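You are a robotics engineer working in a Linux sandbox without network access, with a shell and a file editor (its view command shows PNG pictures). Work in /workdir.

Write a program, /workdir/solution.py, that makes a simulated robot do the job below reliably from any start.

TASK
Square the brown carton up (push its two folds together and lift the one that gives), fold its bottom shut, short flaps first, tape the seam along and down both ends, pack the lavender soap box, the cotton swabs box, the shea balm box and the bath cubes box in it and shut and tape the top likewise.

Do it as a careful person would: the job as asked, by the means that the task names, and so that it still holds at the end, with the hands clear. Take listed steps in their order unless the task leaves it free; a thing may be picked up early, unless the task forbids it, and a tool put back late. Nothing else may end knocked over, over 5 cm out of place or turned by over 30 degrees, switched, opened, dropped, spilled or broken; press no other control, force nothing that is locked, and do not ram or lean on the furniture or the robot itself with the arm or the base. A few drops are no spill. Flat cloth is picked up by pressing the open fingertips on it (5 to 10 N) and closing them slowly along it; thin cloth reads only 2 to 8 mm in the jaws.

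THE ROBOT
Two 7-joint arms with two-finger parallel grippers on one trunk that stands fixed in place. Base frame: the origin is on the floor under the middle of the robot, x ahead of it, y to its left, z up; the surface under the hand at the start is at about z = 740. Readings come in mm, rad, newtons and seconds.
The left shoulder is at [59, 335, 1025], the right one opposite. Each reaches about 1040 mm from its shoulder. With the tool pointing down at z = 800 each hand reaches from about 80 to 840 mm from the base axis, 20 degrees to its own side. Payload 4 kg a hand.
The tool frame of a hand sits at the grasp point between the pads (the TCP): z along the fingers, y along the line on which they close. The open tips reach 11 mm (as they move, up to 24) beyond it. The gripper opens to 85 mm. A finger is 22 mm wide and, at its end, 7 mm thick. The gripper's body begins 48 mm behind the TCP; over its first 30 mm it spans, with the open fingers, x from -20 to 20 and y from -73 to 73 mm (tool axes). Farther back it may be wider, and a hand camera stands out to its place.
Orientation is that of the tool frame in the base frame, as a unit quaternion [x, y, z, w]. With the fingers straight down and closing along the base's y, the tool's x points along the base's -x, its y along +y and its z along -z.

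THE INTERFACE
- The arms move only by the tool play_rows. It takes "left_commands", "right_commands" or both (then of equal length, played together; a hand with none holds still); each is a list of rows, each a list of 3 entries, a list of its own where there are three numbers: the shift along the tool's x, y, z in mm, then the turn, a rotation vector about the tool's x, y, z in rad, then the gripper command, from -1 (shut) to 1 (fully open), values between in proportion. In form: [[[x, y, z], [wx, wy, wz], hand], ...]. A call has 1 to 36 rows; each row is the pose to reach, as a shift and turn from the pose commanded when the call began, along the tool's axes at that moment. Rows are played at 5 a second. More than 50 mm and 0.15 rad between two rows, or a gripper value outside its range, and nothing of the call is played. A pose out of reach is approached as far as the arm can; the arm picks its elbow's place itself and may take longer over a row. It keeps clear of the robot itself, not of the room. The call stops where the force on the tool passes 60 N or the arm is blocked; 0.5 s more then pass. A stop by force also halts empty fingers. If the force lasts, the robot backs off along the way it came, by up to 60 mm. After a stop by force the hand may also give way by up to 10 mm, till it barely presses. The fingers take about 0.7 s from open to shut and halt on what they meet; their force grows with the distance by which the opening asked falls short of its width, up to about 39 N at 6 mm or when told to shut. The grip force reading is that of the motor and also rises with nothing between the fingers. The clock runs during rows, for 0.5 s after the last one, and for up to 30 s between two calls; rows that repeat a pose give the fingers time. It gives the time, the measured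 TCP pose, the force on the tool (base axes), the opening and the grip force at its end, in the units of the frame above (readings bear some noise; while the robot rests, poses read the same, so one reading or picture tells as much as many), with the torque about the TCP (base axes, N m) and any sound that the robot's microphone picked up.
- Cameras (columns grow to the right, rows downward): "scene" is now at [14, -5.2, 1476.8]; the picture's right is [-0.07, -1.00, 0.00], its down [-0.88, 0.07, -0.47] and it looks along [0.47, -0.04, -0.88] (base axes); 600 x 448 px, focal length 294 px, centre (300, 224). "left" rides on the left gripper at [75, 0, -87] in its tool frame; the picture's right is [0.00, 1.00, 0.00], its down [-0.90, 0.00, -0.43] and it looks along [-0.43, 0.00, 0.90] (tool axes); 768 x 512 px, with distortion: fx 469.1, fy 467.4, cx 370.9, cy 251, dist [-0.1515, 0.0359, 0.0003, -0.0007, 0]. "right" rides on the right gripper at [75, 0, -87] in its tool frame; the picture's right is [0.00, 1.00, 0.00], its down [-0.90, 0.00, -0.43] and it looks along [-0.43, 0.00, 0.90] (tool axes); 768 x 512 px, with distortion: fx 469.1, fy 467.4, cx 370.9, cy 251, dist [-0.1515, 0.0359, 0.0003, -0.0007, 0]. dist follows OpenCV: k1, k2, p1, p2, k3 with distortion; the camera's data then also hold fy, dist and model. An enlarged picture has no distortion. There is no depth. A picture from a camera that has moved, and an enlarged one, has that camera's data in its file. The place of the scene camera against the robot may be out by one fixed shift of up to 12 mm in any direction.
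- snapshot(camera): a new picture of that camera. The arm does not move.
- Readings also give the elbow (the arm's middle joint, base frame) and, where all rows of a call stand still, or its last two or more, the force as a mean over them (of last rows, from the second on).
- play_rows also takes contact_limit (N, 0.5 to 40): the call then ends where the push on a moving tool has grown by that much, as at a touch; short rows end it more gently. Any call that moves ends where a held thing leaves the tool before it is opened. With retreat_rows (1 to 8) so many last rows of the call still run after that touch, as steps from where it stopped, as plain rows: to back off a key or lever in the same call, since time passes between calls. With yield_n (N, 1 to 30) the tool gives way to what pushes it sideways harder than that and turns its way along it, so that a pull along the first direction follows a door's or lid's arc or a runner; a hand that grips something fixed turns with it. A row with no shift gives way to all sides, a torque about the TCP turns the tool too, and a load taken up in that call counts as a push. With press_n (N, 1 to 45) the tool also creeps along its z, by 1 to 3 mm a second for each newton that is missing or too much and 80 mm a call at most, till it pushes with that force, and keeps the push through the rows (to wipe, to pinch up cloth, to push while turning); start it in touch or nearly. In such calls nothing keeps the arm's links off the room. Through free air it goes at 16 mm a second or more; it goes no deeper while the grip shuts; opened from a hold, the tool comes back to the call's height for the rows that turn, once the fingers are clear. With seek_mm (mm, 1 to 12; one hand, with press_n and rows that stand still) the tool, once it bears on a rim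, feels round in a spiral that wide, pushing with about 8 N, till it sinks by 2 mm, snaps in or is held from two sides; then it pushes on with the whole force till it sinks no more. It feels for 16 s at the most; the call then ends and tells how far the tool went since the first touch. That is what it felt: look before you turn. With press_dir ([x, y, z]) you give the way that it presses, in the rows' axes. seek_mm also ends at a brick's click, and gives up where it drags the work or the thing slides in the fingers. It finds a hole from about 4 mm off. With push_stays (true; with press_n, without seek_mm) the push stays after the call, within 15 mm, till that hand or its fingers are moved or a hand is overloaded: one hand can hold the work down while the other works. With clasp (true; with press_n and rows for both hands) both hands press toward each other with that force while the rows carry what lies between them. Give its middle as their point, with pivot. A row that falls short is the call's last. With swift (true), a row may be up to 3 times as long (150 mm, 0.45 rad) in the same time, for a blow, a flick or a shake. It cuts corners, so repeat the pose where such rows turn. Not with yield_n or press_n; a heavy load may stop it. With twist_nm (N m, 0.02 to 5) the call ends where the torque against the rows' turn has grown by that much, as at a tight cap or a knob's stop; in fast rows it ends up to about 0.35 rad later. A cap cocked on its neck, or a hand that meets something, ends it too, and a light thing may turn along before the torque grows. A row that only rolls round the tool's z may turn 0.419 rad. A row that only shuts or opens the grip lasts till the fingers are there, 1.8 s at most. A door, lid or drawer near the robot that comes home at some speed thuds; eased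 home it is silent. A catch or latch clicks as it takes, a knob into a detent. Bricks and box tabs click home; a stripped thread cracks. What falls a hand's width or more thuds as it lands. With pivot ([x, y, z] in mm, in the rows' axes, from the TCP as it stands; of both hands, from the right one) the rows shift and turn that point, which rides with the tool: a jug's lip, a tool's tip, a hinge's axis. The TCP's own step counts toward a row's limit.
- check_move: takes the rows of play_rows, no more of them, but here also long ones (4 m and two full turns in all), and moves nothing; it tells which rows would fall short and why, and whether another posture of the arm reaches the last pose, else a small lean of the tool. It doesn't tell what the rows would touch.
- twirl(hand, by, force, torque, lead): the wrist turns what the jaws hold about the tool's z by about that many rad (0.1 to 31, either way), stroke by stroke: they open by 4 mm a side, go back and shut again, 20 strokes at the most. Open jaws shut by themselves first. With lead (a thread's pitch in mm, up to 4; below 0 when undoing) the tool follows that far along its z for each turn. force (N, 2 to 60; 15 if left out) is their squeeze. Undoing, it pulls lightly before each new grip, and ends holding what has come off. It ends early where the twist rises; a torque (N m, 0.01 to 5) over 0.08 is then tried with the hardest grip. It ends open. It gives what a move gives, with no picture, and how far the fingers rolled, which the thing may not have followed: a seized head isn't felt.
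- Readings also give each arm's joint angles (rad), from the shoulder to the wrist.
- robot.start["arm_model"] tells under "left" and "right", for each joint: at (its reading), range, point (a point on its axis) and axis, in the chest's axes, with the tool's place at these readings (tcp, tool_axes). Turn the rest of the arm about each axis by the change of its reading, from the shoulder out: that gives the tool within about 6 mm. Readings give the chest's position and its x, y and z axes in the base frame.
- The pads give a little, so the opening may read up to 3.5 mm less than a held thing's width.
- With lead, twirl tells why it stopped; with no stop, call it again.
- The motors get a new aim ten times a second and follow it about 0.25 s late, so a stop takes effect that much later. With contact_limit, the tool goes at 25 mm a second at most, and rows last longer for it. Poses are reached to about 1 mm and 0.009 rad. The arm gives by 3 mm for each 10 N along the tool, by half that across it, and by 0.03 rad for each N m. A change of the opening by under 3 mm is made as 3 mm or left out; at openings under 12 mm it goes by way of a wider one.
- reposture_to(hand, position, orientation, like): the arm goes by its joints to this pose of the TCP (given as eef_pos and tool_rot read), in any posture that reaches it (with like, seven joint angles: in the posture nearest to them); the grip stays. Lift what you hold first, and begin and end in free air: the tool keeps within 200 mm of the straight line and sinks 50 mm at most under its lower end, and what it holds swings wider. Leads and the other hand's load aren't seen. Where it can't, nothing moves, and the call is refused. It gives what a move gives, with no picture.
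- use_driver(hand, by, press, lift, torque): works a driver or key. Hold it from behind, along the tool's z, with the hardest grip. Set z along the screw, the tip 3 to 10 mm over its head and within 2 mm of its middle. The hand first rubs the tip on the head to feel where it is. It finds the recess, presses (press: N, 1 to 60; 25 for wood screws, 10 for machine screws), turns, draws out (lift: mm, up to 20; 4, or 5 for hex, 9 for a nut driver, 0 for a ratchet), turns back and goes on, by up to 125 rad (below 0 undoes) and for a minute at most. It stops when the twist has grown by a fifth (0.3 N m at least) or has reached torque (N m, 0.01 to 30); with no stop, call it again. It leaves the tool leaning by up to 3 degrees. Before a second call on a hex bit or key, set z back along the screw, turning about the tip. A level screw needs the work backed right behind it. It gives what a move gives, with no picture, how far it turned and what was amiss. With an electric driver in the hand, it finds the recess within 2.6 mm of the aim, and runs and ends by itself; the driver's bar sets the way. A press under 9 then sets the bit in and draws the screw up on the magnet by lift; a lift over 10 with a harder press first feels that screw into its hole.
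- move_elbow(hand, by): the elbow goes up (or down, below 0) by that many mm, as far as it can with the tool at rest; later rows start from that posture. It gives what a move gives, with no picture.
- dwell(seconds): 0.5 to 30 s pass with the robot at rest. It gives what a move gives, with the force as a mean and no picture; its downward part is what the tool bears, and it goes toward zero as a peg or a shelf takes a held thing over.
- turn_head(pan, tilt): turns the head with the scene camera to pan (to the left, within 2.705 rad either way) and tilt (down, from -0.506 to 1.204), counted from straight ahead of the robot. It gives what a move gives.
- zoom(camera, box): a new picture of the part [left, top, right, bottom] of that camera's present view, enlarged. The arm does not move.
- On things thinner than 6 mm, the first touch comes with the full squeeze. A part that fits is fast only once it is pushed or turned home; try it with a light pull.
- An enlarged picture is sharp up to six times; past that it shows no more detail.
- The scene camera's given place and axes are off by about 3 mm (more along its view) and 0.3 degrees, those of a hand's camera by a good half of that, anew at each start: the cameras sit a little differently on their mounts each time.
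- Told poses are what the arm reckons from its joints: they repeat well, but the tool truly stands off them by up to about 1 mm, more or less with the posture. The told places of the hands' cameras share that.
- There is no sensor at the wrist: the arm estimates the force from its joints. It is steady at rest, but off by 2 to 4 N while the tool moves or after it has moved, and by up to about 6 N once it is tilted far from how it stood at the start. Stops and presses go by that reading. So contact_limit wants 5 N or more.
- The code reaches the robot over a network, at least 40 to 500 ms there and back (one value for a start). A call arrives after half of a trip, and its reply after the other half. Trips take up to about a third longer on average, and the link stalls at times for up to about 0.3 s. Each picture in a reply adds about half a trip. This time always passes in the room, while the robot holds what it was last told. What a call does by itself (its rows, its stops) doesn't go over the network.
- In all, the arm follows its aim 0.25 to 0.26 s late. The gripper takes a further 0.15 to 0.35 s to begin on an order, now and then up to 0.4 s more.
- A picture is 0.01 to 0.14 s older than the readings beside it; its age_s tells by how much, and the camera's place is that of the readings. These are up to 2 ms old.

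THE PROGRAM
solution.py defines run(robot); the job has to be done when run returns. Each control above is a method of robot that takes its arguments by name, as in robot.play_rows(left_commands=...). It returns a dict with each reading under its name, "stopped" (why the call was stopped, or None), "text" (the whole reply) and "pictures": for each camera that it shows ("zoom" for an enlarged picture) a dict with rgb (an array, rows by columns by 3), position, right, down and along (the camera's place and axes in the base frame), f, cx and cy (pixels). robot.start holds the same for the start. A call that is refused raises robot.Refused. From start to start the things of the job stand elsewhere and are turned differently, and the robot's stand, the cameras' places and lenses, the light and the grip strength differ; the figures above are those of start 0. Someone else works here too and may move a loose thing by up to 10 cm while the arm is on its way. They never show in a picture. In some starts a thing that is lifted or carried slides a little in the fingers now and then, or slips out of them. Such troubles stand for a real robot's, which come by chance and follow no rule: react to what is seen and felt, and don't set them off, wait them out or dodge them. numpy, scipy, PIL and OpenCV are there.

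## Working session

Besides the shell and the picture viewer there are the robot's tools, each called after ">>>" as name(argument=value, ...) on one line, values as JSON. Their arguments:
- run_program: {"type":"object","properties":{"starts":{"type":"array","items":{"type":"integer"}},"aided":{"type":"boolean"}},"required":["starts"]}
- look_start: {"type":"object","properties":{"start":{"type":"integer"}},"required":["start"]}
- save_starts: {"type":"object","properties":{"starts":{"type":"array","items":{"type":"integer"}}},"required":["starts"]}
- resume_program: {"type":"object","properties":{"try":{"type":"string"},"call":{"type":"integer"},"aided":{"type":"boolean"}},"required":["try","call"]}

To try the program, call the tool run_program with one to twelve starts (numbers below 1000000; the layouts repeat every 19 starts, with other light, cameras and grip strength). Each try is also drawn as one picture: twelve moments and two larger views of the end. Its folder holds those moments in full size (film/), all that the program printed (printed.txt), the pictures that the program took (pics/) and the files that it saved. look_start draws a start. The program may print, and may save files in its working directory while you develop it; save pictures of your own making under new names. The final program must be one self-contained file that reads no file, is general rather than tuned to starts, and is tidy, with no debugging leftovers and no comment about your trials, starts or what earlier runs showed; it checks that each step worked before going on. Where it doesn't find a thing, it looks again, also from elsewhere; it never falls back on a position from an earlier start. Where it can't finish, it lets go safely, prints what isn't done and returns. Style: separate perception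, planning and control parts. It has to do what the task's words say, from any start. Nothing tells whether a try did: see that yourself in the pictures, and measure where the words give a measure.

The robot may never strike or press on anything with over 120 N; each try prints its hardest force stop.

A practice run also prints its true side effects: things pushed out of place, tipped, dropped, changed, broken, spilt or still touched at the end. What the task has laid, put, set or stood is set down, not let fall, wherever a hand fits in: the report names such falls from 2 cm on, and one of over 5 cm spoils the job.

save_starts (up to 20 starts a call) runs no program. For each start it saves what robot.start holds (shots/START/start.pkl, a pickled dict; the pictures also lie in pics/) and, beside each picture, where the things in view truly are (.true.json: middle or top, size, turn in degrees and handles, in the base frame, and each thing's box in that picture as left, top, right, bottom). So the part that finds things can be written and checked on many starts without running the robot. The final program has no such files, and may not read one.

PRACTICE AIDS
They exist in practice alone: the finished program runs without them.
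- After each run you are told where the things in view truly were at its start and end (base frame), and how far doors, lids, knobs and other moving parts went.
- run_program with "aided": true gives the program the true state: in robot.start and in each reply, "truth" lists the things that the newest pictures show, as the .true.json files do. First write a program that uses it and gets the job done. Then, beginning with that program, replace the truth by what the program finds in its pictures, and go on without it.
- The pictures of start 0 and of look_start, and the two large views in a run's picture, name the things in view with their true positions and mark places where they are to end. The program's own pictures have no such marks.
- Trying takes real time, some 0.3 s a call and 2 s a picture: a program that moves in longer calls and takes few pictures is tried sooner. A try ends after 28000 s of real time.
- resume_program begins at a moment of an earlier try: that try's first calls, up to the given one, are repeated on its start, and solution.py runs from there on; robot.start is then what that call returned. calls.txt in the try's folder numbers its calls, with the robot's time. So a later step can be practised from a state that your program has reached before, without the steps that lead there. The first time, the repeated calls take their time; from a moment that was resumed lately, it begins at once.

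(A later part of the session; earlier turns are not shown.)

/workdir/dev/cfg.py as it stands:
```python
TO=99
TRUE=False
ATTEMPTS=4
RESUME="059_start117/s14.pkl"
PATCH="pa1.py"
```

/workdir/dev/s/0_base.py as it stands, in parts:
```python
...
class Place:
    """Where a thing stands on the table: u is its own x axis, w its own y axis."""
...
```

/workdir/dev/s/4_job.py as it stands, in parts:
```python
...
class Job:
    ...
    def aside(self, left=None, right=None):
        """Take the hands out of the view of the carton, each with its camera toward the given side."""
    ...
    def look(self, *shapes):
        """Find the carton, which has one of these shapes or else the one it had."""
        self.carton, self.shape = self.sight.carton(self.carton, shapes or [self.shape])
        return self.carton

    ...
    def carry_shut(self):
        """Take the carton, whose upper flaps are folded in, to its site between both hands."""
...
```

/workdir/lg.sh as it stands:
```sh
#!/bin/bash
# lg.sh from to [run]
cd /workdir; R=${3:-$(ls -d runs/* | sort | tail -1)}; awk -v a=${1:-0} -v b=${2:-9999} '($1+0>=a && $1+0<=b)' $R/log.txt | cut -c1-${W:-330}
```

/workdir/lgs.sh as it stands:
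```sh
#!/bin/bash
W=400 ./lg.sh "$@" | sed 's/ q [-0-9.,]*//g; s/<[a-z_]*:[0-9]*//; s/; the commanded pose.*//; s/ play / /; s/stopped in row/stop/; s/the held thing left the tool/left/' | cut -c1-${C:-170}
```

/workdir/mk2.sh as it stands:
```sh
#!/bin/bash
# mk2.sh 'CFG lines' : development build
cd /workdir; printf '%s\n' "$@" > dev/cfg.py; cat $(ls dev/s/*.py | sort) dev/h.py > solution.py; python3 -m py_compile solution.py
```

```bash
cd /workdir; ./lgs.sh 267 315 runs/060_start117 | sed 's/BBF.*BW=90//' | cut -c1-170; grep '>' runs/060_start117/log.txt | head -14 | cut -c1-200
```

```text
267 0s zoom look:1799  LW=89 F[519.0, -159.0, 792.0] y-140.0 t90
268 0s zoom pack:2258  LW=89
269 654s turn pack:2258
270 0s snap pack:2258 LBF=89 BTF=1 FTF=0 LTF=0 RTF=0 BW=90 LW=89 RW=89 F[519.0, -159.0, 792.0] y-140.0 t90
271 0s zoom pack:2258 LBF=89 BTF=1 FTF=0 LTF=0 RTF=0 BW=90 LW=89 RW=89 F[519.0, -159.0, 792.0] y-140.0 t90
272 664s draw_open:1949 |r 520,-159,1034 e 0.9,-0.4,-1.1 F 2,-0,0
273 665s draw_open:1950 |r 520,-159,972 e 1.3,-0.7,-0.7 F 0,0,1
274 0s zoom confirm:1803 FBF=90 LBF=89 RBF=89 BTF=1 FTF=0 LTF=0 RTF=0 BW=90 LW=89 RW=89 F[519.0, -159.0, 792.0] y-140.0 t90
275 667s draw_open:1952 |r 519,-159,901 e 0.4,-0.6,-1.1 F 0,-1,1
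276 670s draw_open:1953 |r 519,-159,902 e 0.4,-0.7,-0.7 F -0,-0,1 op 3.6/37
277 674s draw_open:1954 |r 560,-199,903 e 1.1,-0.7,-0.9 F -0,-0,1 op 3.6/37
278 677s draw_open:1956 |r 560,-199,903 e 1.0,-0.7,-0.9 F 0,0,1
279 678s draw_open:1957 |r 560,-199,973 e 0.7,0.0,-0.1 F -0,0,0
280 679s draw_open:1959 |r 560,-199,1034 e 0.6,0.0,-0.5 F 0,1,0
281 686s draw_open:1960 |l 510,11,1000 e 0.4,1.2,-0.7 F 1,0,0 |r 430,-520,1036 e -0.1,0.1,1.1 F 0,0,1
282 0s zoom draw_open:1961 FBF=90 LBF=89 BTF=1 FTF=0 LTF=0 RTF=0 BW=90 LW=89 RW=89 F[561.0, -200.0, 792.0] y-140.0 t90
283 0s snap draw_open:1961 FBF=90 LBF=89 BTF=1 FTF=0 LTF=0 RTF=0 BW=90 LW=89 RW=89 F[561.0, -200.0, 792.0] y-140.0 t90
284 691s aside:1793 |l 460,341,1035 e 0.1,1.1,-0.2 F 0,1,2
285 696s take_box:2194 |l 397,1,944 e 0.3,1.4,-1.2 F -0,1,0
286 0s snap take_box:2195 LBF=89 RBF=89 BTF=1 FTF=0 LTF=0 RTF=0 BW=90 LW=89 RW=89 F[561.0, -200.0, 792.0] y-140.0 t90
287 700s take_box:2194 |l 420,12,840 e 0.1,1.1,-0.9 F 1,2,-0
288 0s snap take_box:2195 FBF=90 LBF=89 RBF=89 BTF=1 FTF=0 LTF=0 RTF=0 BW=90 LW=89 RW=89 F[561.0, -200.0, 792.0] y-140.0 t90
289 703s take_box:2202 |l 420,12,826 e 0.4,1.3,-0.1 F 2,-1,-1
290 704s take_box:2203 |l 421,11,808 e 0.6,0.7,-0.8 F 0,-2,2
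291 706s take_box:2204 |l 420,12,780 e 0.2,1.4,-0.8 F 1,1,0
292 0s snap take_box:2206 FBF=90 LBF=89 RBF=89 BTF=1 LTF=0 RTF=0 BW=90 LW=89 RW=89 F[561.0, -200.0, 792.0] y-140.0 t90
293 709s take_box:2209 |l 420,12,780 e 0.4,1.4,-0.3 F 2,1,1 op 41.6/9
294 712s put_in:2237 |l 421,11,984 e 0.6,0.8,-1.5 F -0,1,1 op 41.6/8
295 0s zoom confirm:1803 LBF=89 RBF=89 BTF=1 FTF=0 LTF=0 RTF=0 BW=90 LW=89 RW=89 F[561.0, -200.0, 792.0] y-140.0 t90
296 718s put_in:2239 |l 479,-166,985 e 0.5,1.3,-0.3 F 1,0,-1 op 41.6/9
297 726s set_down:2217 |l 480,-166,827 e 0.9,1.3,1.6 F -0,0,3 op 41.6/9
298 728s set_down:2219 |l 480,-166,824 e 0.9,1.2,-1.2 F 1,1,-1
299 731s put_in:2241 |l 478,-167,985 e -0.8,0.6,-0.9 F 2,-0,2
300 734s see_packed:2247 |l 479,-166,985 e 0.2,1.4,-0.8 F 2,1,2
301 0s snap see_packed:2248  LW=89 RW=89 F[561.0, -200.0, 792.0] y-140.0 t90
302 738s aside:1793 |l 460,340,1035 e 0.1,0.4,0.0 F 2,-0,2
303 0s zoom look:1799 RBF=89 FTF=0 RTF=0 RW=89 F[561.0, -200.0, 792.0] y-140.0 t90
304 743s draw_open:1949 |r 561,-199,1034 e 0.8,0.6,-0.7 F 0,0,1
305 744s draw_open:1950 |r 561,-200,972 e 0.6,-0.3,-1.0 F 0,0,1
306 0s zoom confirm:1803 FBF=90 LBF=89 RBF=89 BTF=1 FTF=0 LTF=0 RTF=0 BW=90 LW=89 RW=89 F[561.0, -200.0, 792.0] y-140.0 t90
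307 746s draw_open:1952 |r 561,-200,902 e 0.9,-0.3,-0.8 F 0,1,1
308 749s draw_open:1953 |r 561,-199,902 e 0.7,-0.2,-0.4 F -0,2,1 op 3.6/38
309 753s draw_open:1954 |r 520,-159,902 e 1.0,-0.7,-1.5 F -1,-0,0 op 3.6/37
310 755s draw_open:1956 |r 520,-160,903 e 1.2,-0.8,-0.4 F -0,0,0
311 757s draw_open:1957 |r 520,-159,973 e 1.2,-0.6,-0.2 F 1,-1,1
312 758s draw_open:1959 |r 520,-159,1035 e 1.0,0.1,0.2 F 1,0,0
313 762s draw_open:1960 |l 470,51,1000 e 0.5,0.9,-0.1 F 2,3,1 |r 430,-520,1036 e -0.3,-0.3,0.6 F 1,1,-0
314 0s zoom draw_open:1961  LW=89 F[520.0, -160.0, 792.0] y-140.0 t90
315 0s snap draw_open:1961 FBF=90 LBF=89 BTF=1 FTF=0 LTF=0 RTF=0 BW=90 LW=89 RW=89 F[520.0, -160.0, 792.0] y-140.0 t90
   > carton (469 -100 -139.9) upright 90 [0, 0, 0] err [ 0.2 -0.2 -0. ] [e0.36 c0.00 n199 s33 [ 469.2 -100.  -139.9] 0.2s]
   > goods bath(427 15 -55.4)36  [e0.23 c0.44 n83 s22  1.3s] [e0.25 c0.47 n75 s23  1.1s] [e0.09 c0.11 n71 s10  1.1s] [e0.40 c0.58 n101 s63  4.9s] [e0.58 c0.65 n101 s94  0.2s]
   > carton_moved False  [e0.38 c0.00 n195 s35 [ 469.5 -100.  -139.9] 0.2s]
   > align (512 -140 -140.2) err [-0.2 -0.2 -0.1] [e0.34 c0.00 n174 s24 [ 511.5 -140.2 -140.2] 0.2s] [e0.37 c0.00 n195 s34 [0.  0.2 0. ] 0.3s] shift [-4.2  4.   7.5]
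   > box bath(425 15 125.0)36 err [ 0.7 -0.2 -0. ] [e0.59 c0.47 n82 s57  0.5s]
   > box bath(425 14 125.0)36 err [ 0. -0. -0.] [e0.53 c0.57 n80 s66  0.5s]
   > box bath(425 14 125.0)36 err [-0.1 -0.2 -0. ] [e0.38 c0.78 n78 s75  0.3s]
   > carton_moved False  [e0.35 c0.00 n158 s25 [ 511.2 -140.2 -140.2] 0.2s]
   > packed_box bath(475 -170 -50.6)36 err [ 0.1 -0.9 -0.6] [e0.69 c0.87 n80 s112  0.3s]
   > carton (511 -140 -140.2) upright 90 [0, 0, 0] err [ 0.6 -0.2 -0.2] [e0.39 c0.00 n195 s37 [ 511.2 -140.2 -140.2] 0.2s]
   > carton_moved False  [e0.39 c0.00 n192 s38 [ 511.2 -140.2 -140.2] 0.2s]
   > align (470 -102 -140.0) err [ 0.5  0.2 -0.1] [e0.34 c0.00 n174 s25 [ 470.2 -101.5 -140. ] 0.3s] [e0.36 c0.00 n199 s32 [-0.5 -0.8  0.5] 0.3s] shift [-4.8  3.2  8. ]
   > carton_moved False  [e0.36 c0.00 n189 s31 [ 470.  -101.5 -140. ] 0.2s]
   > carton (470 -101 -140.1) upright 90 [44, 47, 87] err [ 0.6 -0.9 -0.1] [e0.41 c0.00 n207 s43 [ 469.8 -100.8 -140.1] 1.1s]
```

View /workdir/runs/060_start117/film.png

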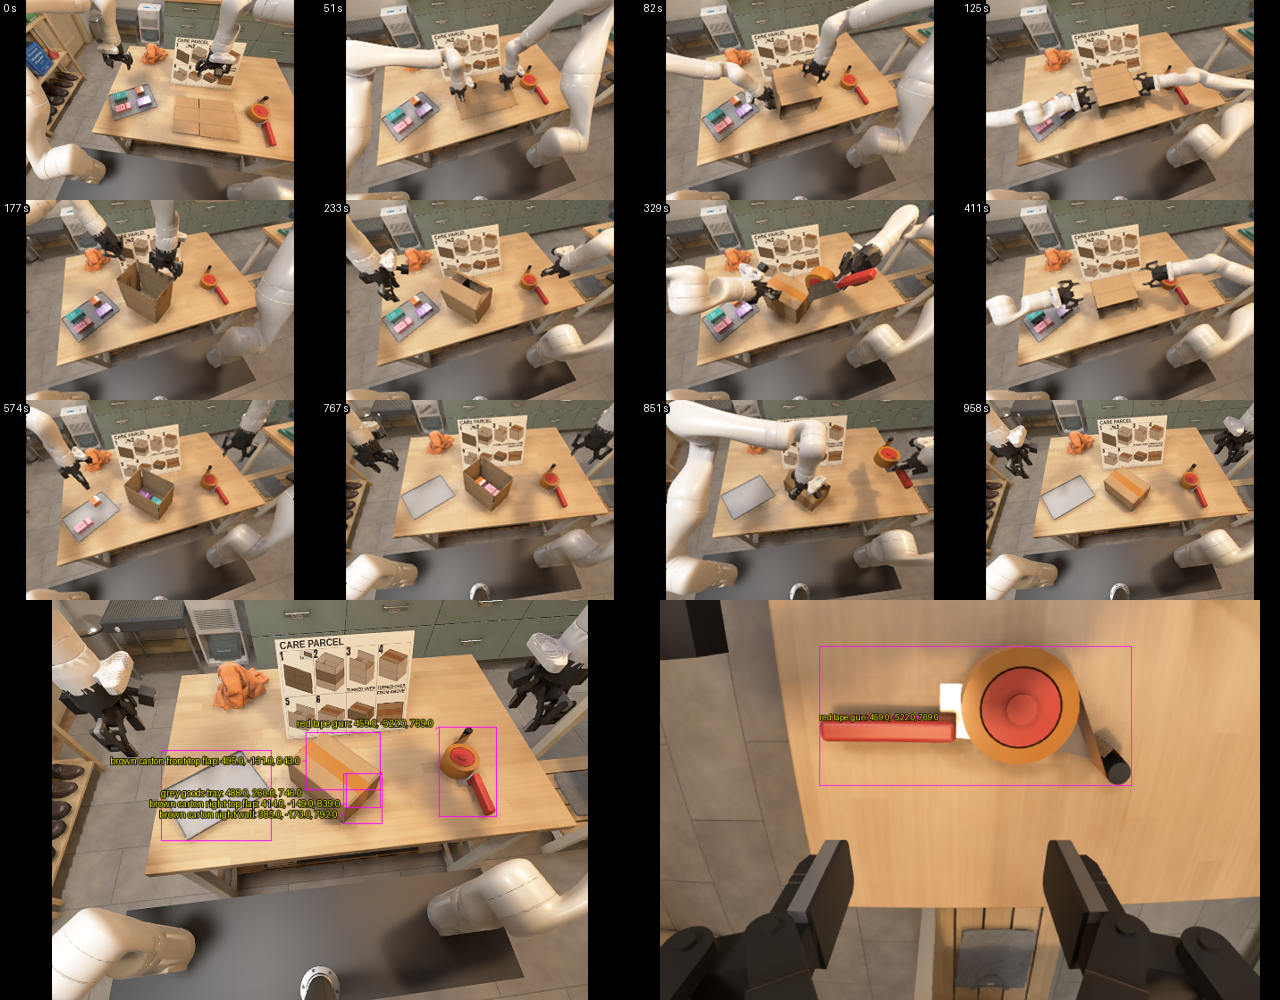

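```bash
cd /workdir; cat runs/060_start117/marks.txt; echo; cat runs/059_start117/marks.txt; cat > dev/pa1.py <<'E'
home = job.carton; job.site = Place(home.x + 30, home.y - 70, home.yaw + 12); job.carry_shut(); job.aside(left=-Y, right=X); job.site = home; print('moved to', job.look())
E
./mk2.sh TO=17 TRUE=False ATTEMPTS=4 'RESUME="060_start117/s16.pkl"' 'PATCH="pa1.py"'
```

```text
s15=302 s16=335 s17=391 s18=393
s1=7 s2=35 s3=48 s4=61 s5=81 s6=137 s7=139 s8=150 s9=161 s10=174 s11=187 s12=208 s13=229 s14=249 s15=325
```

>>> resume_program(try="060_start117", call=335, aided=true)

```text
start 117: the program ran to its end; ended at 1005 s after 81 calls; force stops 0; side effects: none; picture: runs/061_start117/film.png
truly, at the start (base frame, mm): lavender soap box middle [481.0, 181.0, 761.0], turned 29.0 degrees; brown carton inside top [395.0, -125.0, 818.0], turned -90.0 degrees; cotton swabs box middle [495.0, 339.0, 764.0], turned 29.0 degrees; shea balm box middle [559.0, 226.0, 764.0], turned 29.0 degrees; bath cubes box middle [417.0, 295.0, 762.0], turned 29.0 degrees; grey goods tray middle [488.0, 260.0, 746.0], turned 29.0 degrees; brown carton left top flap middle [525.0, -90.0, 748.0], turned to 0.0 degrees (shut 90.0, open 0.0); brown carton front top flap middle [529.0, -125.0, 742.0], turned to 0.0 degrees (shut 90.0, open 0.0); brown carton left wall middle [440.0, -90.0, 748.0], turned to 2.0 degrees (shut 90.0, open 0.0); brown carton back top flap middle [529.0, -275.0, 751.0], turned to 0.0 degrees (shut 90.0, open 0.0); brown carton back wall middle [440.0, -275.0, 751.0], turned to 178.0 degrees (shut 90.0, open 0.0); carton leaflet middle [770.0, -180.0, 873.0], turned -90.0 degrees; brown carton left bottom flap middle [355.0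, -90.0, 748.0], turned to 0.0 degrees (shut 90.0, open 0.0); brown carton front bottom flap middle [351.0, -125.0, 742.0], turned to 0.0 degrees (shut 90.0, open 0.0); brown carton back bottom flap middle [351.0, -275.0, 751.0], turned to 0.0 degrees (shut 90.0, open 0.0); red tape gun middle [460.0, -519.0, 769.0], turned 0.0 degrees
truly, at the end (base frame, mm): brown carton middle [521.0, -160.0, 792.0], turned -140.0 degrees; red tape gun middle [458.0, -521.0, 769.0], turned -1.0 degrees; grey goods tray middle [488.0, 260.0, 746.0], turned 29.0 degrees; brown carton right top flap middle [415.0, -148.0, 839.0], turned to 90.0 degrees (shut 90.0, open 0.0); brown carton right wall middle [385.0, -172.0, 792.0], turned to 89.8 degrees (shut 90.0, open 0.0); brown carton front top flap middle [496.0, -130.0, 843.0], turned to 90.1 degrees (shut 90.0, open 0.0); brown carton left top flap middle [528.0, -54.0, 839.0], turned to 90.0 degrees (shut 90.0, open 0.0)
truly, parts that move: brown carton left top flap turns from 90 (shut) to 0 (open) degrees: 0 at the start, 0 to 91.1 on the way, 90 at the end; brown carton front top flap turns from 90 (shut) to 0 (open) degrees: 0 at the start, -0.3 to 90.1 on the way, 90.1 at the end; brown carton left wall turns from 90 (shut) to 0 (open) degrees: 2 at the start, 2 to 89.8 on the way, 89.8 at the end; brown carton back top flap turns from 90 (shut) to 0 (open) degrees: 0 at the start, 0 to 90.3 on the way, 90.3 at the end; brown carton back wall turns from 90 (shut) to 0 (open) degrees: 178 at the start, 90.2 to 178 on the way, 90.2 at the end; brown carton left bottom flap turns from 90 (shut) to 0 (open) degrees: 0 at the start, 0 to 89.8 on the way, 89.7 at the end; brown carton front bottom flap turns from 90 (shut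) to 0 (open) degrees: 0 at the start, 0 to 90.1 on the way, 90 at the end; brown carton back bottom flap turns from 90 (shut) to 0 (open) degrees: 0 at the start, 0 to 90.1 on the way, 90 at the end
moved to Place(x=500.75, y=-170.0, yaw=-128.39999999999995)
s17=416 250s real
```

```bash
cd /workdir; ./mk2.sh TO=99 TRUE=False ATTEMPTS=5
```

```text
(no output)
```

>>> run_program(starts=[190,191,194,195,197,198,199,202,203,204,205,207], aided=true)

```text
start 190: the program ran to its end; ended at 959 s after 416 calls; force stops 0; side effects: none; picture: runs/062_start190/film.png
truly, at the start (base frame, mm): brown carton middle [529.0, -145.0, 742.0], turned -95.0 degrees; lavender soap box middle [592.0, 80.0, 761.0], turned 34.0 degrees; brown carton inside top [485.0, -140.0, 818.0], turned -95.0 degrees; cotton swabs box middle [592.0, 238.0, 764.0], turned 34.0 degrees; shea balm box middle [666.0, 131.0, 764.0], turned 34.0 degrees; bath cubes box middle [518.0, 187.0, 762.0], turned 34.0 degrees; brown carton back wall middle [515.0, -294.0, 751.0], turned to 178.0 degrees (shut 90.0, open 0.0); brown carton left wall middle [532.0, -110.0, 748.0], turned to 2.0 degrees (shut 90.0, open 0.0); brown carton back bottom flap middle [426.0, -285.0, 751.0], turned to 0.0 degrees (shut 90.0, open 0.0); brown carton front bottom flap middle [440.0, -136.0, 742.0], turned to 0.0 degrees (shut 90.0, open 0.0); brown carton left bottom flap middle [448.0, -102.0, 748.0], turned to 0.0 degrees (shut 90.0, open 0.0); brown carton back top flap middle [603.0, -302.0, 751.0], turned to 0.0 degrees (shut 90.0, open 0.0); brown carton front top flap middle [617.0, -153.0, 742.0], turned to 0.0 degrees (shut 90.0, open 0.0); brown carton left top flap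 middle [617.0, -118.0, 748.0], turned to 0.0 degrees (shut 90.0, open 0.0); grey goods tray middle [592.0, 159.0, 746.0], turned 34.0 degrees; carton leaflet middle [877.0, -250.0, 873.0], turned -92.0 degrees
truly, at the end (base frame, mm): brown carton middle [530.0, -200.0, 792.0], turned -140.0 degrees; red tape gun middle [546.0, -558.0, 769.0], turned -1.0 degrees; grey goods tray middle [592.0, 159.0, 746.0], turned 34.0 degrees; brown carton right top flap middle [423.0, -189.0, 839.0], turned to 89.7 degrees (shut 90.0, open 0.0); brown carton right wall middle [394.0, -214.0, 792.0], turned to 89.6 degrees (shut 90.0, open 0.0); brown carton front top flap middle [505.0, -171.0, 843.0], turned to 89.9 degrees (shut 90.0, open 0.0)
truly, parts that move: brown carton back wall turns from 90 (shut) to 0 (open) degrees: 178 at the start, 45 to 178 on the way, 90.4 at the end; brown carton left wall turns from 90 (shut) to 0 (open) degrees: 2 at the start, 2 to 135 on the way, 89.6 at the end; brown carton back bottom flap turns from 90 (shut) to 0 (open) degrees: 0 at the start, 0 to 90.2 on the way, 90 at the end; brown carton front bottom flap turns from 90 (shut) to 0 (open) degrees: 0 at the start, 0 to 90.2 on the way, 90 at the end; brown carton left bottom flap turns from 90 (shut) to 0 (open) degrees: 0 at the start, 0 to 92 on the way, 89.7 at the end; brown carton back top flap turns from 90 (shut) to 0 (open) degrees: 0 at the start, -0.1 to 90 on the way, 90 at the end; brown carton front top flap turns from 90 (shut) to 0 (open) degrees: 0 at the start, -0.2 to 90.2 on the way, 89.9 at the end; brown carton left top flap turns from 90 (shut) to 0 (open) degrees: 0 at the start, 0 to 90.9 on the way, 89.7 at the end
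TROUBLE call 256 the left hand has lost its hold ['put_in:2237', 'move:1650', '_check_loads:1535']
TROUBLE call 354 there is too little tape on the end wall on the left ['tape:2183', 'check_tape:2169']
s17=414 s18=416 1332s real

start 191: the program ran to its end; ended at 803 s after 350 calls; force stops 0; side effects: none; picture: runs/062_start191/film.png
truly, at the start (base frame, mm): brown carton middle [463.0, -148.0, 742.0], turned -121.0 degrees; lavender soap box middle [372.0, 165.0, 761.0], turned -30.0 degrees; brown carton inside top [425.0, -125.0, 818.0], turned -121.0 degrees; cotton swabs box middle [515.0, 232.0, 764.0], turned -30.0 degrees; shea balm box middle [450.0, 120.0, 764.0], turned -30.0 degrees; bath cubes box middle [438.0, 277.0, 762.0], turned -30.0 degrees; brown carton left top flap middle [554.0, -162.0, 748.0], turned to 0.0 degrees (shut 90.0, open 0.0); brown carton left wall middle [481.0, -118.0, 748.0], turned to 2.0 degrees (shut 90.0, open 0.0); brown carton front top flap middle [539.0, -194.0, 742.0], turned to 0.0 degrees (shut 90.0, open 0.0); brown carton left bottom flap middle [409.0, -74.0, 748.0], turned to 0.0 degrees (shut 90.0, open 0.0); brown carton front bottom flap middle [387.0, -102.0, 742.0], turned to 0.0 degrees (shut 90.0, open 0.0); grey goods tray middle [444.0, 199.0, 746.0], turned -30.0 degrees; brown carton back top flap middle [461.0, -322.0, 751.0], turned to 0.0 degrees (shut 90.0, open 0.0); brown carton back wall middle [385.0, -276.0, 751.0], turned to 178.0 degrees (shut 90.0, open 0.0); brown carton back bottom flap middle [309.0, -230.0, 751.0], turned to 0.0 degrees (shut 90.0, open 0.0); carton leaflet middle [808.0, -184.0, 873.0], turned -72.0 degrees
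truly, at the end (base frame, mm): brown carton middle [508.0, -169.0, 792.0], turned -140.0 degrees; red tape gun middle [451.0, -498.0, 769.0], turned -26.0 degrees; grey goods tray middle [444.0, 199.0, 746.0], turned -30.0 degrees; brown carton right top flap middle [402.0, -158.0, 839.0], turned to 89.7 degrees (shut 90.0, open 0.0); brown carton right wall middle [373.0, -182.0, 792.0], turned to 89.9 degrees (shut 90.0, open 0.0); brown carton front top flap middle [484.0, -139.0, 843.0], turned to 90.0 degrees (shut 90.0, open 0.0)
truly, parts that move: brown carton left top flap turns from 90 (shut) to 0 (open) degrees: 0 at the start, 0 to 90.5 on the way, 89.7 at the end; brown carton left wall turns from 90 (shut) to 0 (open) degrees: 2 at the start, 2 to 135 on the way, 89.9 at the end; brown carton front top flap turns from 90 (shut) to 0 (open) degrees: 0 at the start, -0.7 to 90.1 on the way, 90 at the end; brown carton left bottom flap turns from 90 (shut) to 0 (open) degrees: 0 at the start, 0 to 91.6 on the way, 89.7 at the end; brown carton front bottom flap turns from 90 (shut) to 0 (open) degrees: 0 at the start, 0 to 90.3 on the way, 90 at the end; brown carton back top flap turns from 90 (shut) to 0 (open) degrees: 0 at the start, 0 to 90.1 on the way, 89.8 at the end; brown carton back wall turns from 90 (shut) to 0 (open) degrees: 178 at the start, 45 to 178 on the way, 90.1 at the end; brown carton back bottom flap turns from 90 (shut) to 0 (open) degrees: 0 at the start, -0.3 to 90.3 on the way, 90 at the end
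s17=348 s18=350 1093s real

start 194: the program ran to its end; ended at 895 s after 372 calls; force stops 0; side effects: none; picture: runs/062_start194/film.png
truly, at the start (base frame, mm): brown carton middle [363.0, -181.0, 742.0], turned -61.0 degrees; lavender soap box middle [507.0, 208.0, 761.0], turned 175.0 degrees; brown carton inside top [324.0, -202.0, 818.0], turned -61.0 degrees; cotton swabs box middle [405.0, 86.0, 764.0], turned 175.0 degrees; shea balm box middle [417.0, 216.0, 764.0], turned 175.0 degrees; bath cubes box middle [495.0, 78.0, 762.0], turned 175.0 degrees; brown carton back top flap middle [513.0, -269.0, 751.0], turned to 0.0 degrees (shut 90.0, open 0.0); brown carton back wall middle [435.0, -312.0, 751.0], turned to 178.0 degrees (shut 90.0, open 0.0); carton leaflet middle [694.0, -245.0, 873.0], turned -74.0 degrees; brown carton back bottom flap middle [357.0, -355.0, 751.0], turned to 0.0 degrees (shut 90.0, open 0.0); grey goods tray middle [456.0, 147.0, 746.0], turned 175.0 degrees; brown carton front top flap middle [441.0, -138.0, 742.0], turned to 0.0 degrees (shut 90.0, open 0.0); brown carton left top flap middle [420.0, -109.0, 748.0], turned to 0.0 degrees (shut 90.0, open 0.0); brown carton left wall middle [346.0, -150.0, 748.0], turned to 2.0 degrees (shut 90.0, open 0.0); red tape gun middle [394.0, -576.0, 769.0], turned 7.0 degrees; brown carton front bottom flap middle [285.0, -224.0, 742.0], turned to 0.0 degrees (shut 90.0, open 0.0)
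truly, at the end (base frame, mm): brown carton middle [454.0, -203.0, 792.0], turned -125.0 degrees; red tape gun middle [394.0, -577.0, 769.0], turned 6.0 degrees; grey goods tray middle [456.0, 147.0, 746.0], turned 175.0 degrees; brown carton right top flap middle [348.0, -219.0, 839.0], turned to 89.7 degrees (shut 90.0, open 0.0); brown carton right wall middle [326.0, -250.0, 792.0], turned to 89.9 degrees (shut 90.0, open 0.0); brown carton front top flap middle [422.0, -181.0, 843.0], turned to 90.0 degrees (shut 90.0, open 0.0); carton leaflet middle [694.0, -245.0, 873.0], turned -74.0 degrees; brown carton back top flap middle [359.0, -137.0, 843.0], turned to 90.0 degrees (shut 90.0, open 0.0)
truly, parts that move: brown carton back top flap turns from 90 (shut) to 0 (open) degrees: 0 at the start, 0 to 90 on the way, 90 at the end; brown carton back wall turns from 90 (shut) to 0 (open) degrees: 178 at the start, 45 to 178 on the way, 90.1 at the end; brown carton back bottom flap turns from 90 (shut) to 0 (open) degrees: 0 at the start, -0.5 to 90.1 on the way, 90 at the end; brown carton front top flap turns from 90 (shut) to 0 (open) degrees: 0 at the start, -0.5 to 90 on the way, 90 at the end; brown carton left top flap turns from 90 (shut) to 0 (open) degrees: 0 at the start, 0 to 90.6 on the way, 89.7 at the end; brown carton left wall turns from 90 (shut) to 0 (open) degrees: 2 at the start, 2 to 135 on the way, 89.9 at the end; brown carton front bottom flap turns from 90 (shut) to 0 (open) degrees: 0 at the start, 0 to 90 on the way, 90 at the end; brown carton left bottom flap turns from 90 (shut) to 0 (open) degrees: 0 at the start, 0 to 92.4 on the way, 89.7 at the end
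TROUBLE call 268 the left hand has lost its hold ['put_in:2237', 'move:1650', '_check_loads:1535']
s17=370 s18=372 1213s real

start 195: the program ran to its end; ended at 826 s after 357 calls; force stops 0; side effects: none; picture: runs/062_start195/film.png
truly, at the start (base frame, mm): brown carton middle [545.0, -192.0, 742.0], turned -56.0 degrees; lavender soap box middle [535.0, 137.0, 761.0], turned -17.0 degrees; brown carton inside top [508.0, -217.0, 818.0], turned -56.0 degrees; cotton swabs box middle [659.0, 234.0, 764.0], turned -17.0 degrees; shea balm box middle [621.0, 110.0, 764.0], turned -17.0 degrees; bath cubes box middle [573.0, 261.0, 762.0], turned -17.0 degrees; brown carton back bottom flap middle [555.0, -366.0, 751.0], turned to 0.0 degrees (shut 90.0, open 0.0); brown carton back wall middle [628.0, -317.0, 751.0], turned to 178.0 degrees (shut 90.0, open 0.0); brown carton front bottom flap middle [471.0, -241.0, 742.0], turned to 0.0 degrees (shut 90.0, open 0.0); brown carton left bottom flap middle [455.0, -210.0, 748.0], turned to 0.0 degrees (shut 90.0, open 0.0); brown carton left wall middle [525.0, -163.0, 748.0], turned to 2.0 degrees (shut 90.0, open 0.0); brown carton back top flap middle [702.0, -267.0, 751.0], turned to 0.0 degrees (shut 90.0, open 0.0); brown carton front top flap middle [619.0, -143.0, 742.0], turned to 0.0 degrees (shut 90.0, open 0.0); brown carton left top flap middle [596.0, -116.0, 748.0], turned to 0.0 degrees (shut 90.0, open 0.0); red tape gun middle [551.0, -559.0, 769.0], turned 10.0 degrees; grey goods tray middle [597.0, 185.0, 746.0], turned -17.0 degrees
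truly, at the end (base frame, mm): brown carton middle [531.0, -199.0, 792.0], turned -140.0 degrees; red tape gun middle [550.0, -561.0, 769.0], turned 9.0 degrees; grey goods tray middle [597.0, 185.0, 746.0], turned -17.0 degrees; brown carton right top flap middle [425.0, -188.0, 839.0], turned to 89.7 degrees (shut 90.0, open 0.0); brown carton right wall middle [396.0, -213.0, 792.0], turned to 89.9 degrees (shut 90.0, open 0.0); brown carton front top flap middle [506.0, -170.0, 843.0], turned to 89.9 degrees (shut 90.0, open 0.0)
truly, parts that move: brown carton back bottom flap turns from 90 (shut) to 0 (open) degrees: 0 at the start, -0.4 to 90.1 on the way, 90 at the end; brown carton back wall turns from 90 (shut) to 0 (open) degrees: 178 at the start, 45 to 178 on the way, 90.1 at the end; brown carton front bottom flap turns from 90 (shut) to 0 (open) degrees: 0 at the start, 0 to 90.1 on the way, 90 at the end; brown carton left bottom flap turns from 90 (shut) to 0 (open) degrees: 0 at the start, 0 to 90.9 on the way, 89.7 at the end; brown carton left wall turns from 90 (shut) to 0 (open) degrees: 2 at the start, 2 to 135 on the way, 89.9 at the end; brown carton back top flap turns from 90 (shut) to 0 (open) degrees: 0 at the start, -0.1 to 90 on the way, 89.7 at the end; brown carton front top flap turns from 90 (shut) to 0 (open) degrees: 0 at the start, -0.1 to 90 on the way, 89.9 at the end; brown carton left top flap turns from 90 (shut) to 0 (open) degrees: 0 at the start, 0 to 89.7 on the way, 89.7 at the end
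TROUBLE call 12 the carton is not where it was ['slide_flat:1821', 'g:2523', 'align:988']
256    > packed_box shea(533 -120 -223.2)40 err [-1.6 17.3  6.8] [e0.22 c0.66 n66 s38  0.3s] [e0.36 c0.56 n60 s34  0.1s] [e0.36 c0.56 n60 s34  0.1s]
s17=355 s18=357 1116s real

start 197: the program ran to its end; ended at 816 s after 361 calls; force stops 0; side effects: none; picture: runs/062_start197/film.png
truly, at the start (base frame, mm): lavender soap box middle [486.0, 177.0, 761.0], turned 64.0 degrees; brown carton inside top [328.0, -101.0, 818.0], turned -67.0 degrees; cotton swabs box middle [410.0, 315.0, 764.0], turned 64.0 degrees; shea balm box middle [526.0, 257.0, 764.0], turned 64.0 degrees; bath cubes box middle [370.0, 234.0, 762.0], turned 64.0 degrees; brown carton back top flap middle [509.0, -186.0, 751.0], turned to 0.0 degrees (shut 90.0, open 0.0); grey goods tray middle [448.0, 246.0, 746.0], turned 64.0 degrees; brown carton front top flap middle [450.0, -48.0, 742.0], turned to 0.0 degrees (shut 90.0, open 0.0); brown carton left top flap middle [433.0, -17.0, 748.0], turned to 0.0 degrees (shut 90.0, open 0.0); brown carton back wall middle [428.0, -221.0, 751.0], turned to 178.0 degrees (shut 90.0, open 0.0); brown carton left wall middle [355.0, -51.0, 748.0], turned to 2.0 degrees (shut 90.0, open 0.0); carton leaflet middle [684.0, -152.0, 873.0], turned -84.0 degrees; brown carton back bottom flap middle [346.0, -256.0, 751.0], turned to 0.0 degrees (shut 90.0, open 0.0); brown carton front bottom flap middle [287.0, -118.0, 742.0], turned to 0.0 degrees (shut 90.0, open 0.0); brown carton left bottom flap middle [277.0, -84.0, 748.0], turned to 0.0 degrees (shut 90.0, open 0.0)
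truly, at the end (base frame, mm): brown carton middle [423.0, -123.0, 792.0], turned -125.0 degrees; red tape gun middle [404.0, -498.0, 769.0], turned -15.0 degrees; grey goods tray middle [448.0, 246.0, 746.0], turned 64.0 degrees; brown carton left wall middle [424.0, 12.0, 792.0], turned to 89.8 degrees (shut 90.0, open 0.0); brown carton left top flap middle [402.0, -19.0, 839.0], turned to 89.7 degrees (shut 90.0, open 0.0); brown carton right top flap middle [318.0, -140.0, 839.0], turned to 89.7 degrees (shut 90.0, open 0.0); brown carton right wall middle [296.0, -171.0, 792.0], turned to 89.8 degrees (shut 90.0, open 0.0)
truly, parts that move: brown carton back top flap turns from 90 (shut) to 0 (open) degrees: 0 at the start, -0.3 to 90.1 on the way, 90.1 at the end; brown carton front top flap turns from 90 (shut) to 0 (open) degrees: 0 at the start, -0.6 to 90 on the way, 89.9 at the end; brown carton left top flap turns from 90 (shut) to 0 (open) degrees: 0 at the start, 0 to 90.2 on the way, 89.7 at the end; brown carton back wall turns from 90 (shut) to 0 (open) degrees: 178 at the start, 45 to 178 on the way, 90.2 at the end; brown carton left wall turns from 90 (shut) to 0 (open) degrees: 2 at the start, 2 to 135 on the way, 89.8 at the end; brown carton back bottom flap turns from 90 (shut) to 0 (open) degrees: 0 at the start, -0.4 to 90.3 on the way, 90 at the end; brown carton front bottom flap turns from 90 (shut) to 0 (open) degrees: 0 at the start, 0 to 90.3 on the way, 90 at the end; brown carton left bottom flap turns from 90 (shut) to 0 (open) degrees: 0 at the start, 0 to 92.3 on the way, 89.7 at the end
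s17=359 s18=361 1198s real

start 198: the program ran to its end; ended at 815 s after 349 calls; force stops 0; side effects: none; picture: runs/062_start198/film.png
truly, at the start (base frame, mm): brown carton middle [390.0, -275.0, 742.0], turned -90.0 degrees; lavender soap box middle [323.0, 34.0, 761.0], turned 4.0 degrees; brown carton inside top [346.0, -275.0, 818.0], turned -90.0 degrees; cotton swabs box middle [403.0, 170.0, 764.0], turned 4.0 degrees; shea balm box middle [413.0, 41.0, 764.0], turned 4.0 degrees; bath cubes box middle [313.0, 164.0, 762.0], turned 4.0 degrees; grey goods tray middle [363.0, 102.0, 746.0], turned 4.0 degrees; brown carton back top flap middle [479.0, -425.0, 751.0], turned to 0.0 degrees (shut 90.0, open 0.0); carton leaflet middle [720.0, -330.0, 873.0], turned -90.0 degrees; brown carton back wall middle [390.0, -425.0, 751.0], turned to 178.0 degrees (shut 90.0, open 0.0); brown carton front top flap middle [479.0, -275.0, 742.0], turned to 0.0 degrees (shut 90.0, open 0.0); red tape gun middle [410.0, -670.0, 769.0], turned 0.0 degrees; brown carton left top flap middle [475.0, -240.0, 748.0], turned to 0.0 degrees (shut 90.0, open 0.0); brown carton back bottom flap middle [301.0, -425.0, 751.0], turned to 0.0 degrees (shut 90.0, open 0.0); brown carton left wall middle [390.0, -240.0, 748.0], turned to 2.0 degrees (shut 90.0, open 0.0); brown carton front bottom flap middle [301.0, -275.0, 742.0], turned to 0.0 degrees (shut 90.0, open 0.0)
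truly, at the end (base frame, mm): brown carton middle [510.0, -239.0, 792.0], turned -139.0 degrees; red tape gun middle [405.0, -669.0, 769.0], turned 0.0 degrees; brown carton right top flap middle [404.0, -228.0, 839.0], turned to 89.7 degrees (shut 90.0, open 0.0); brown carton right wall middle [375.0, -253.0, 792.0], turned to 89.9 degrees (shut 90.0, open 0.0); brown carton front top flap middle [485.0, -210.0, 843.0], turned to 89.9 degrees (shut 90.0, open 0.0); grey goods tray middle [363.0, 102.0, 746.0], turned 4.0 degrees; carton leaflet middle [720.0, -330.0, 873.0], turned -90.0 degrees; brown carton back top flap middle [434.0, -151.0, 843.0], turned to 90.0 degrees (shut 90.0, open 0.0); brown carton left top flap middle [515.0, -132.0, 839.0], turned to 89.7 degrees (shut 90.0, open 0.0)
truly, parts that move: brown carton back top flap turns from 90 (shut) to 0 (open) degrees: 0 at the start, 0 to 90 on the way, 90 at the end; brown carton back wall turns from 90 (shut) to 0 (open) degrees: 178 at the start, 45 to 178 on the way, 90.1 at the end; brown carton front top flap turns from 90 (shut) to 0 (open) degrees: 0 at the start, -0.3 to 90 on the way, 89.9 at the end; brown carton left top flap turns from 90 (shut) to 0 (open) degrees: 0 at the start, 0 to 90.8 on the way, 89.7 at the end; brown carton back bottom flap turns from 90 (shut) to 0 (open) degrees: 0 at the start, -0.3 to 90.1 on the way, 90 at the end; brown carton left wall turns from 90 (shut) to 0 (open) degrees: 2 at the start, 2 to 135 on the way, 89.9 at the end; brown carton front bottom flap turns from 90 (shut) to 0 (open) degrees: 0 at the start, 0 to 90.2 on the way, 90 at the end; brown carton left bottom flap turns from 90 (shut) to 0 (open) degrees: 0 at the start, 0 to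 89.9 on the way, 89.7 at the end
s17=347 s18=349 1152s real

start 199: the program ran to its end; ended at 919 s after 347 calls; force stops 0; side effects: none; picture: runs/062_start199/film.png
truly, at the start (base frame, mm): brown carton middle [447.0, -163.0, 742.0], turned -75.0 degrees; lavender soap box middle [620.0, 101.0, 761.0], turned 104.0 degrees; brown carton inside top [404.0, -175.0, 818.0], turned -75.0 degrees; cotton swabs box middle [472.0, 157.0, 764.0], turned 104.0 degrees; shea balm box middle [598.0, 189.0, 764.0], turned 104.0 degrees; bath cubes box middle [494.0, 70.0, 762.0], turned 104.0 degrees; brown carton back wall middle [485.0, -308.0, 751.0], turned to 178.0 degrees (shut 90.0, open 0.0); brown carton back top flap middle [571.0, -285.0, 751.0], turned to 0.0 degrees (shut 90.0, open 0.0); grey goods tray middle [546.0, 129.0, 746.0], turned 104.0 degrees; brown carton back bottom flap middle [400.0, -331.0, 751.0], turned to 0.0 degrees (shut 90.0, open 0.0); brown carton left wall middle [438.0, -129.0, 748.0], turned to 2.0 degrees (shut 90.0, open 0.0); brown carton front top flap middle [533.0, -140.0, 742.0], turned to 0.0 degrees (shut 90.0, open 0.0); brown carton left top flap middle [520.0, -107.0, 748.0], turned to 0.0 degrees (shut 90.0, open 0.0); brown carton front bottom flap middle [361.0, -186.0, 742.0], turned to 0.0 degrees (shut 90.0, open 0.0); brown carton left bottom flap middle [356.0, -151.0, 748.0], turned to 0.0 degrees (shut 90.0, open 0.0); carton leaflet middle [757.0, -253.0, 873.0], turned -95.0 degrees
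truly, at the end (base frame, mm): brown carton middle [509.0, -209.0, 792.0], turned -140.0 degrees; red tape gun middle [446.0, -560.0, 769.0], turned -11.0 degrees; grey goods tray middle [546.0, 129.0, 746.0], turned 104.0 degrees; brown carton right top flap middle [404.0, -198.0, 839.0], turned to 89.7 degrees (shut 90.0, open 0.0); brown carton right wall middle [374.0, -222.0, 792.0], turned to 89.9 degrees (shut 90.0, open 0.0); brown carton front top flap middle [485.0, -180.0, 843.0], turned to 90.0 degrees (shut 90.0, open 0.0); brown carton back top flap middle [435.0, -121.0, 843.0], turned to 90.0 degrees (shut 90.0, open 0.0)
truly, parts that move: brown carton back wall turns from 90 (shut) to 0 (open) degrees: 178 at the start, 45 to 178 on the way, 90.1 at the end; brown carton back top flap turns from 90 (shut) to 0 (open) degrees: 0 at the start, 0 to 90 on the way, 90 at the end; brown carton back bottom flap turns from 90 (shut) to 0 (open) degrees: 0 at the start, 0 to 90.3 on the way, 90 at the end; brown carton left wall turns from 90 (shut) to 0 (open) degrees: 2 at the start, 2 to 135 on the way, 89.9 at the end; brown carton front top flap turns from 90 (shut) to 0 (open) degrees: 0 at the start, -1 to 90 on the way, 90 at the end; brown carton left top flap turns from 90 (shut) to 0 (open) degrees: 0 at the start, 0 to 90.3 on the way, 89.7 at the end; brown carton front bottom flap turns from 90 (shut) to 0 (open) degrees: 0 at the start, 0 to 90.3 on the way, 90 at the end; brown carton left bottom flap turns from 90 (shut) to 0 (open) degrees: 0 at the start, 0 to 91.6 on the way, 89.7 at the end
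s17=345 s18=347 1196s real

start 202: the program ran to its end; ended at 834 s after 368 calls; force stops 0; side effects: none; picture: runs/062_start202/film.png
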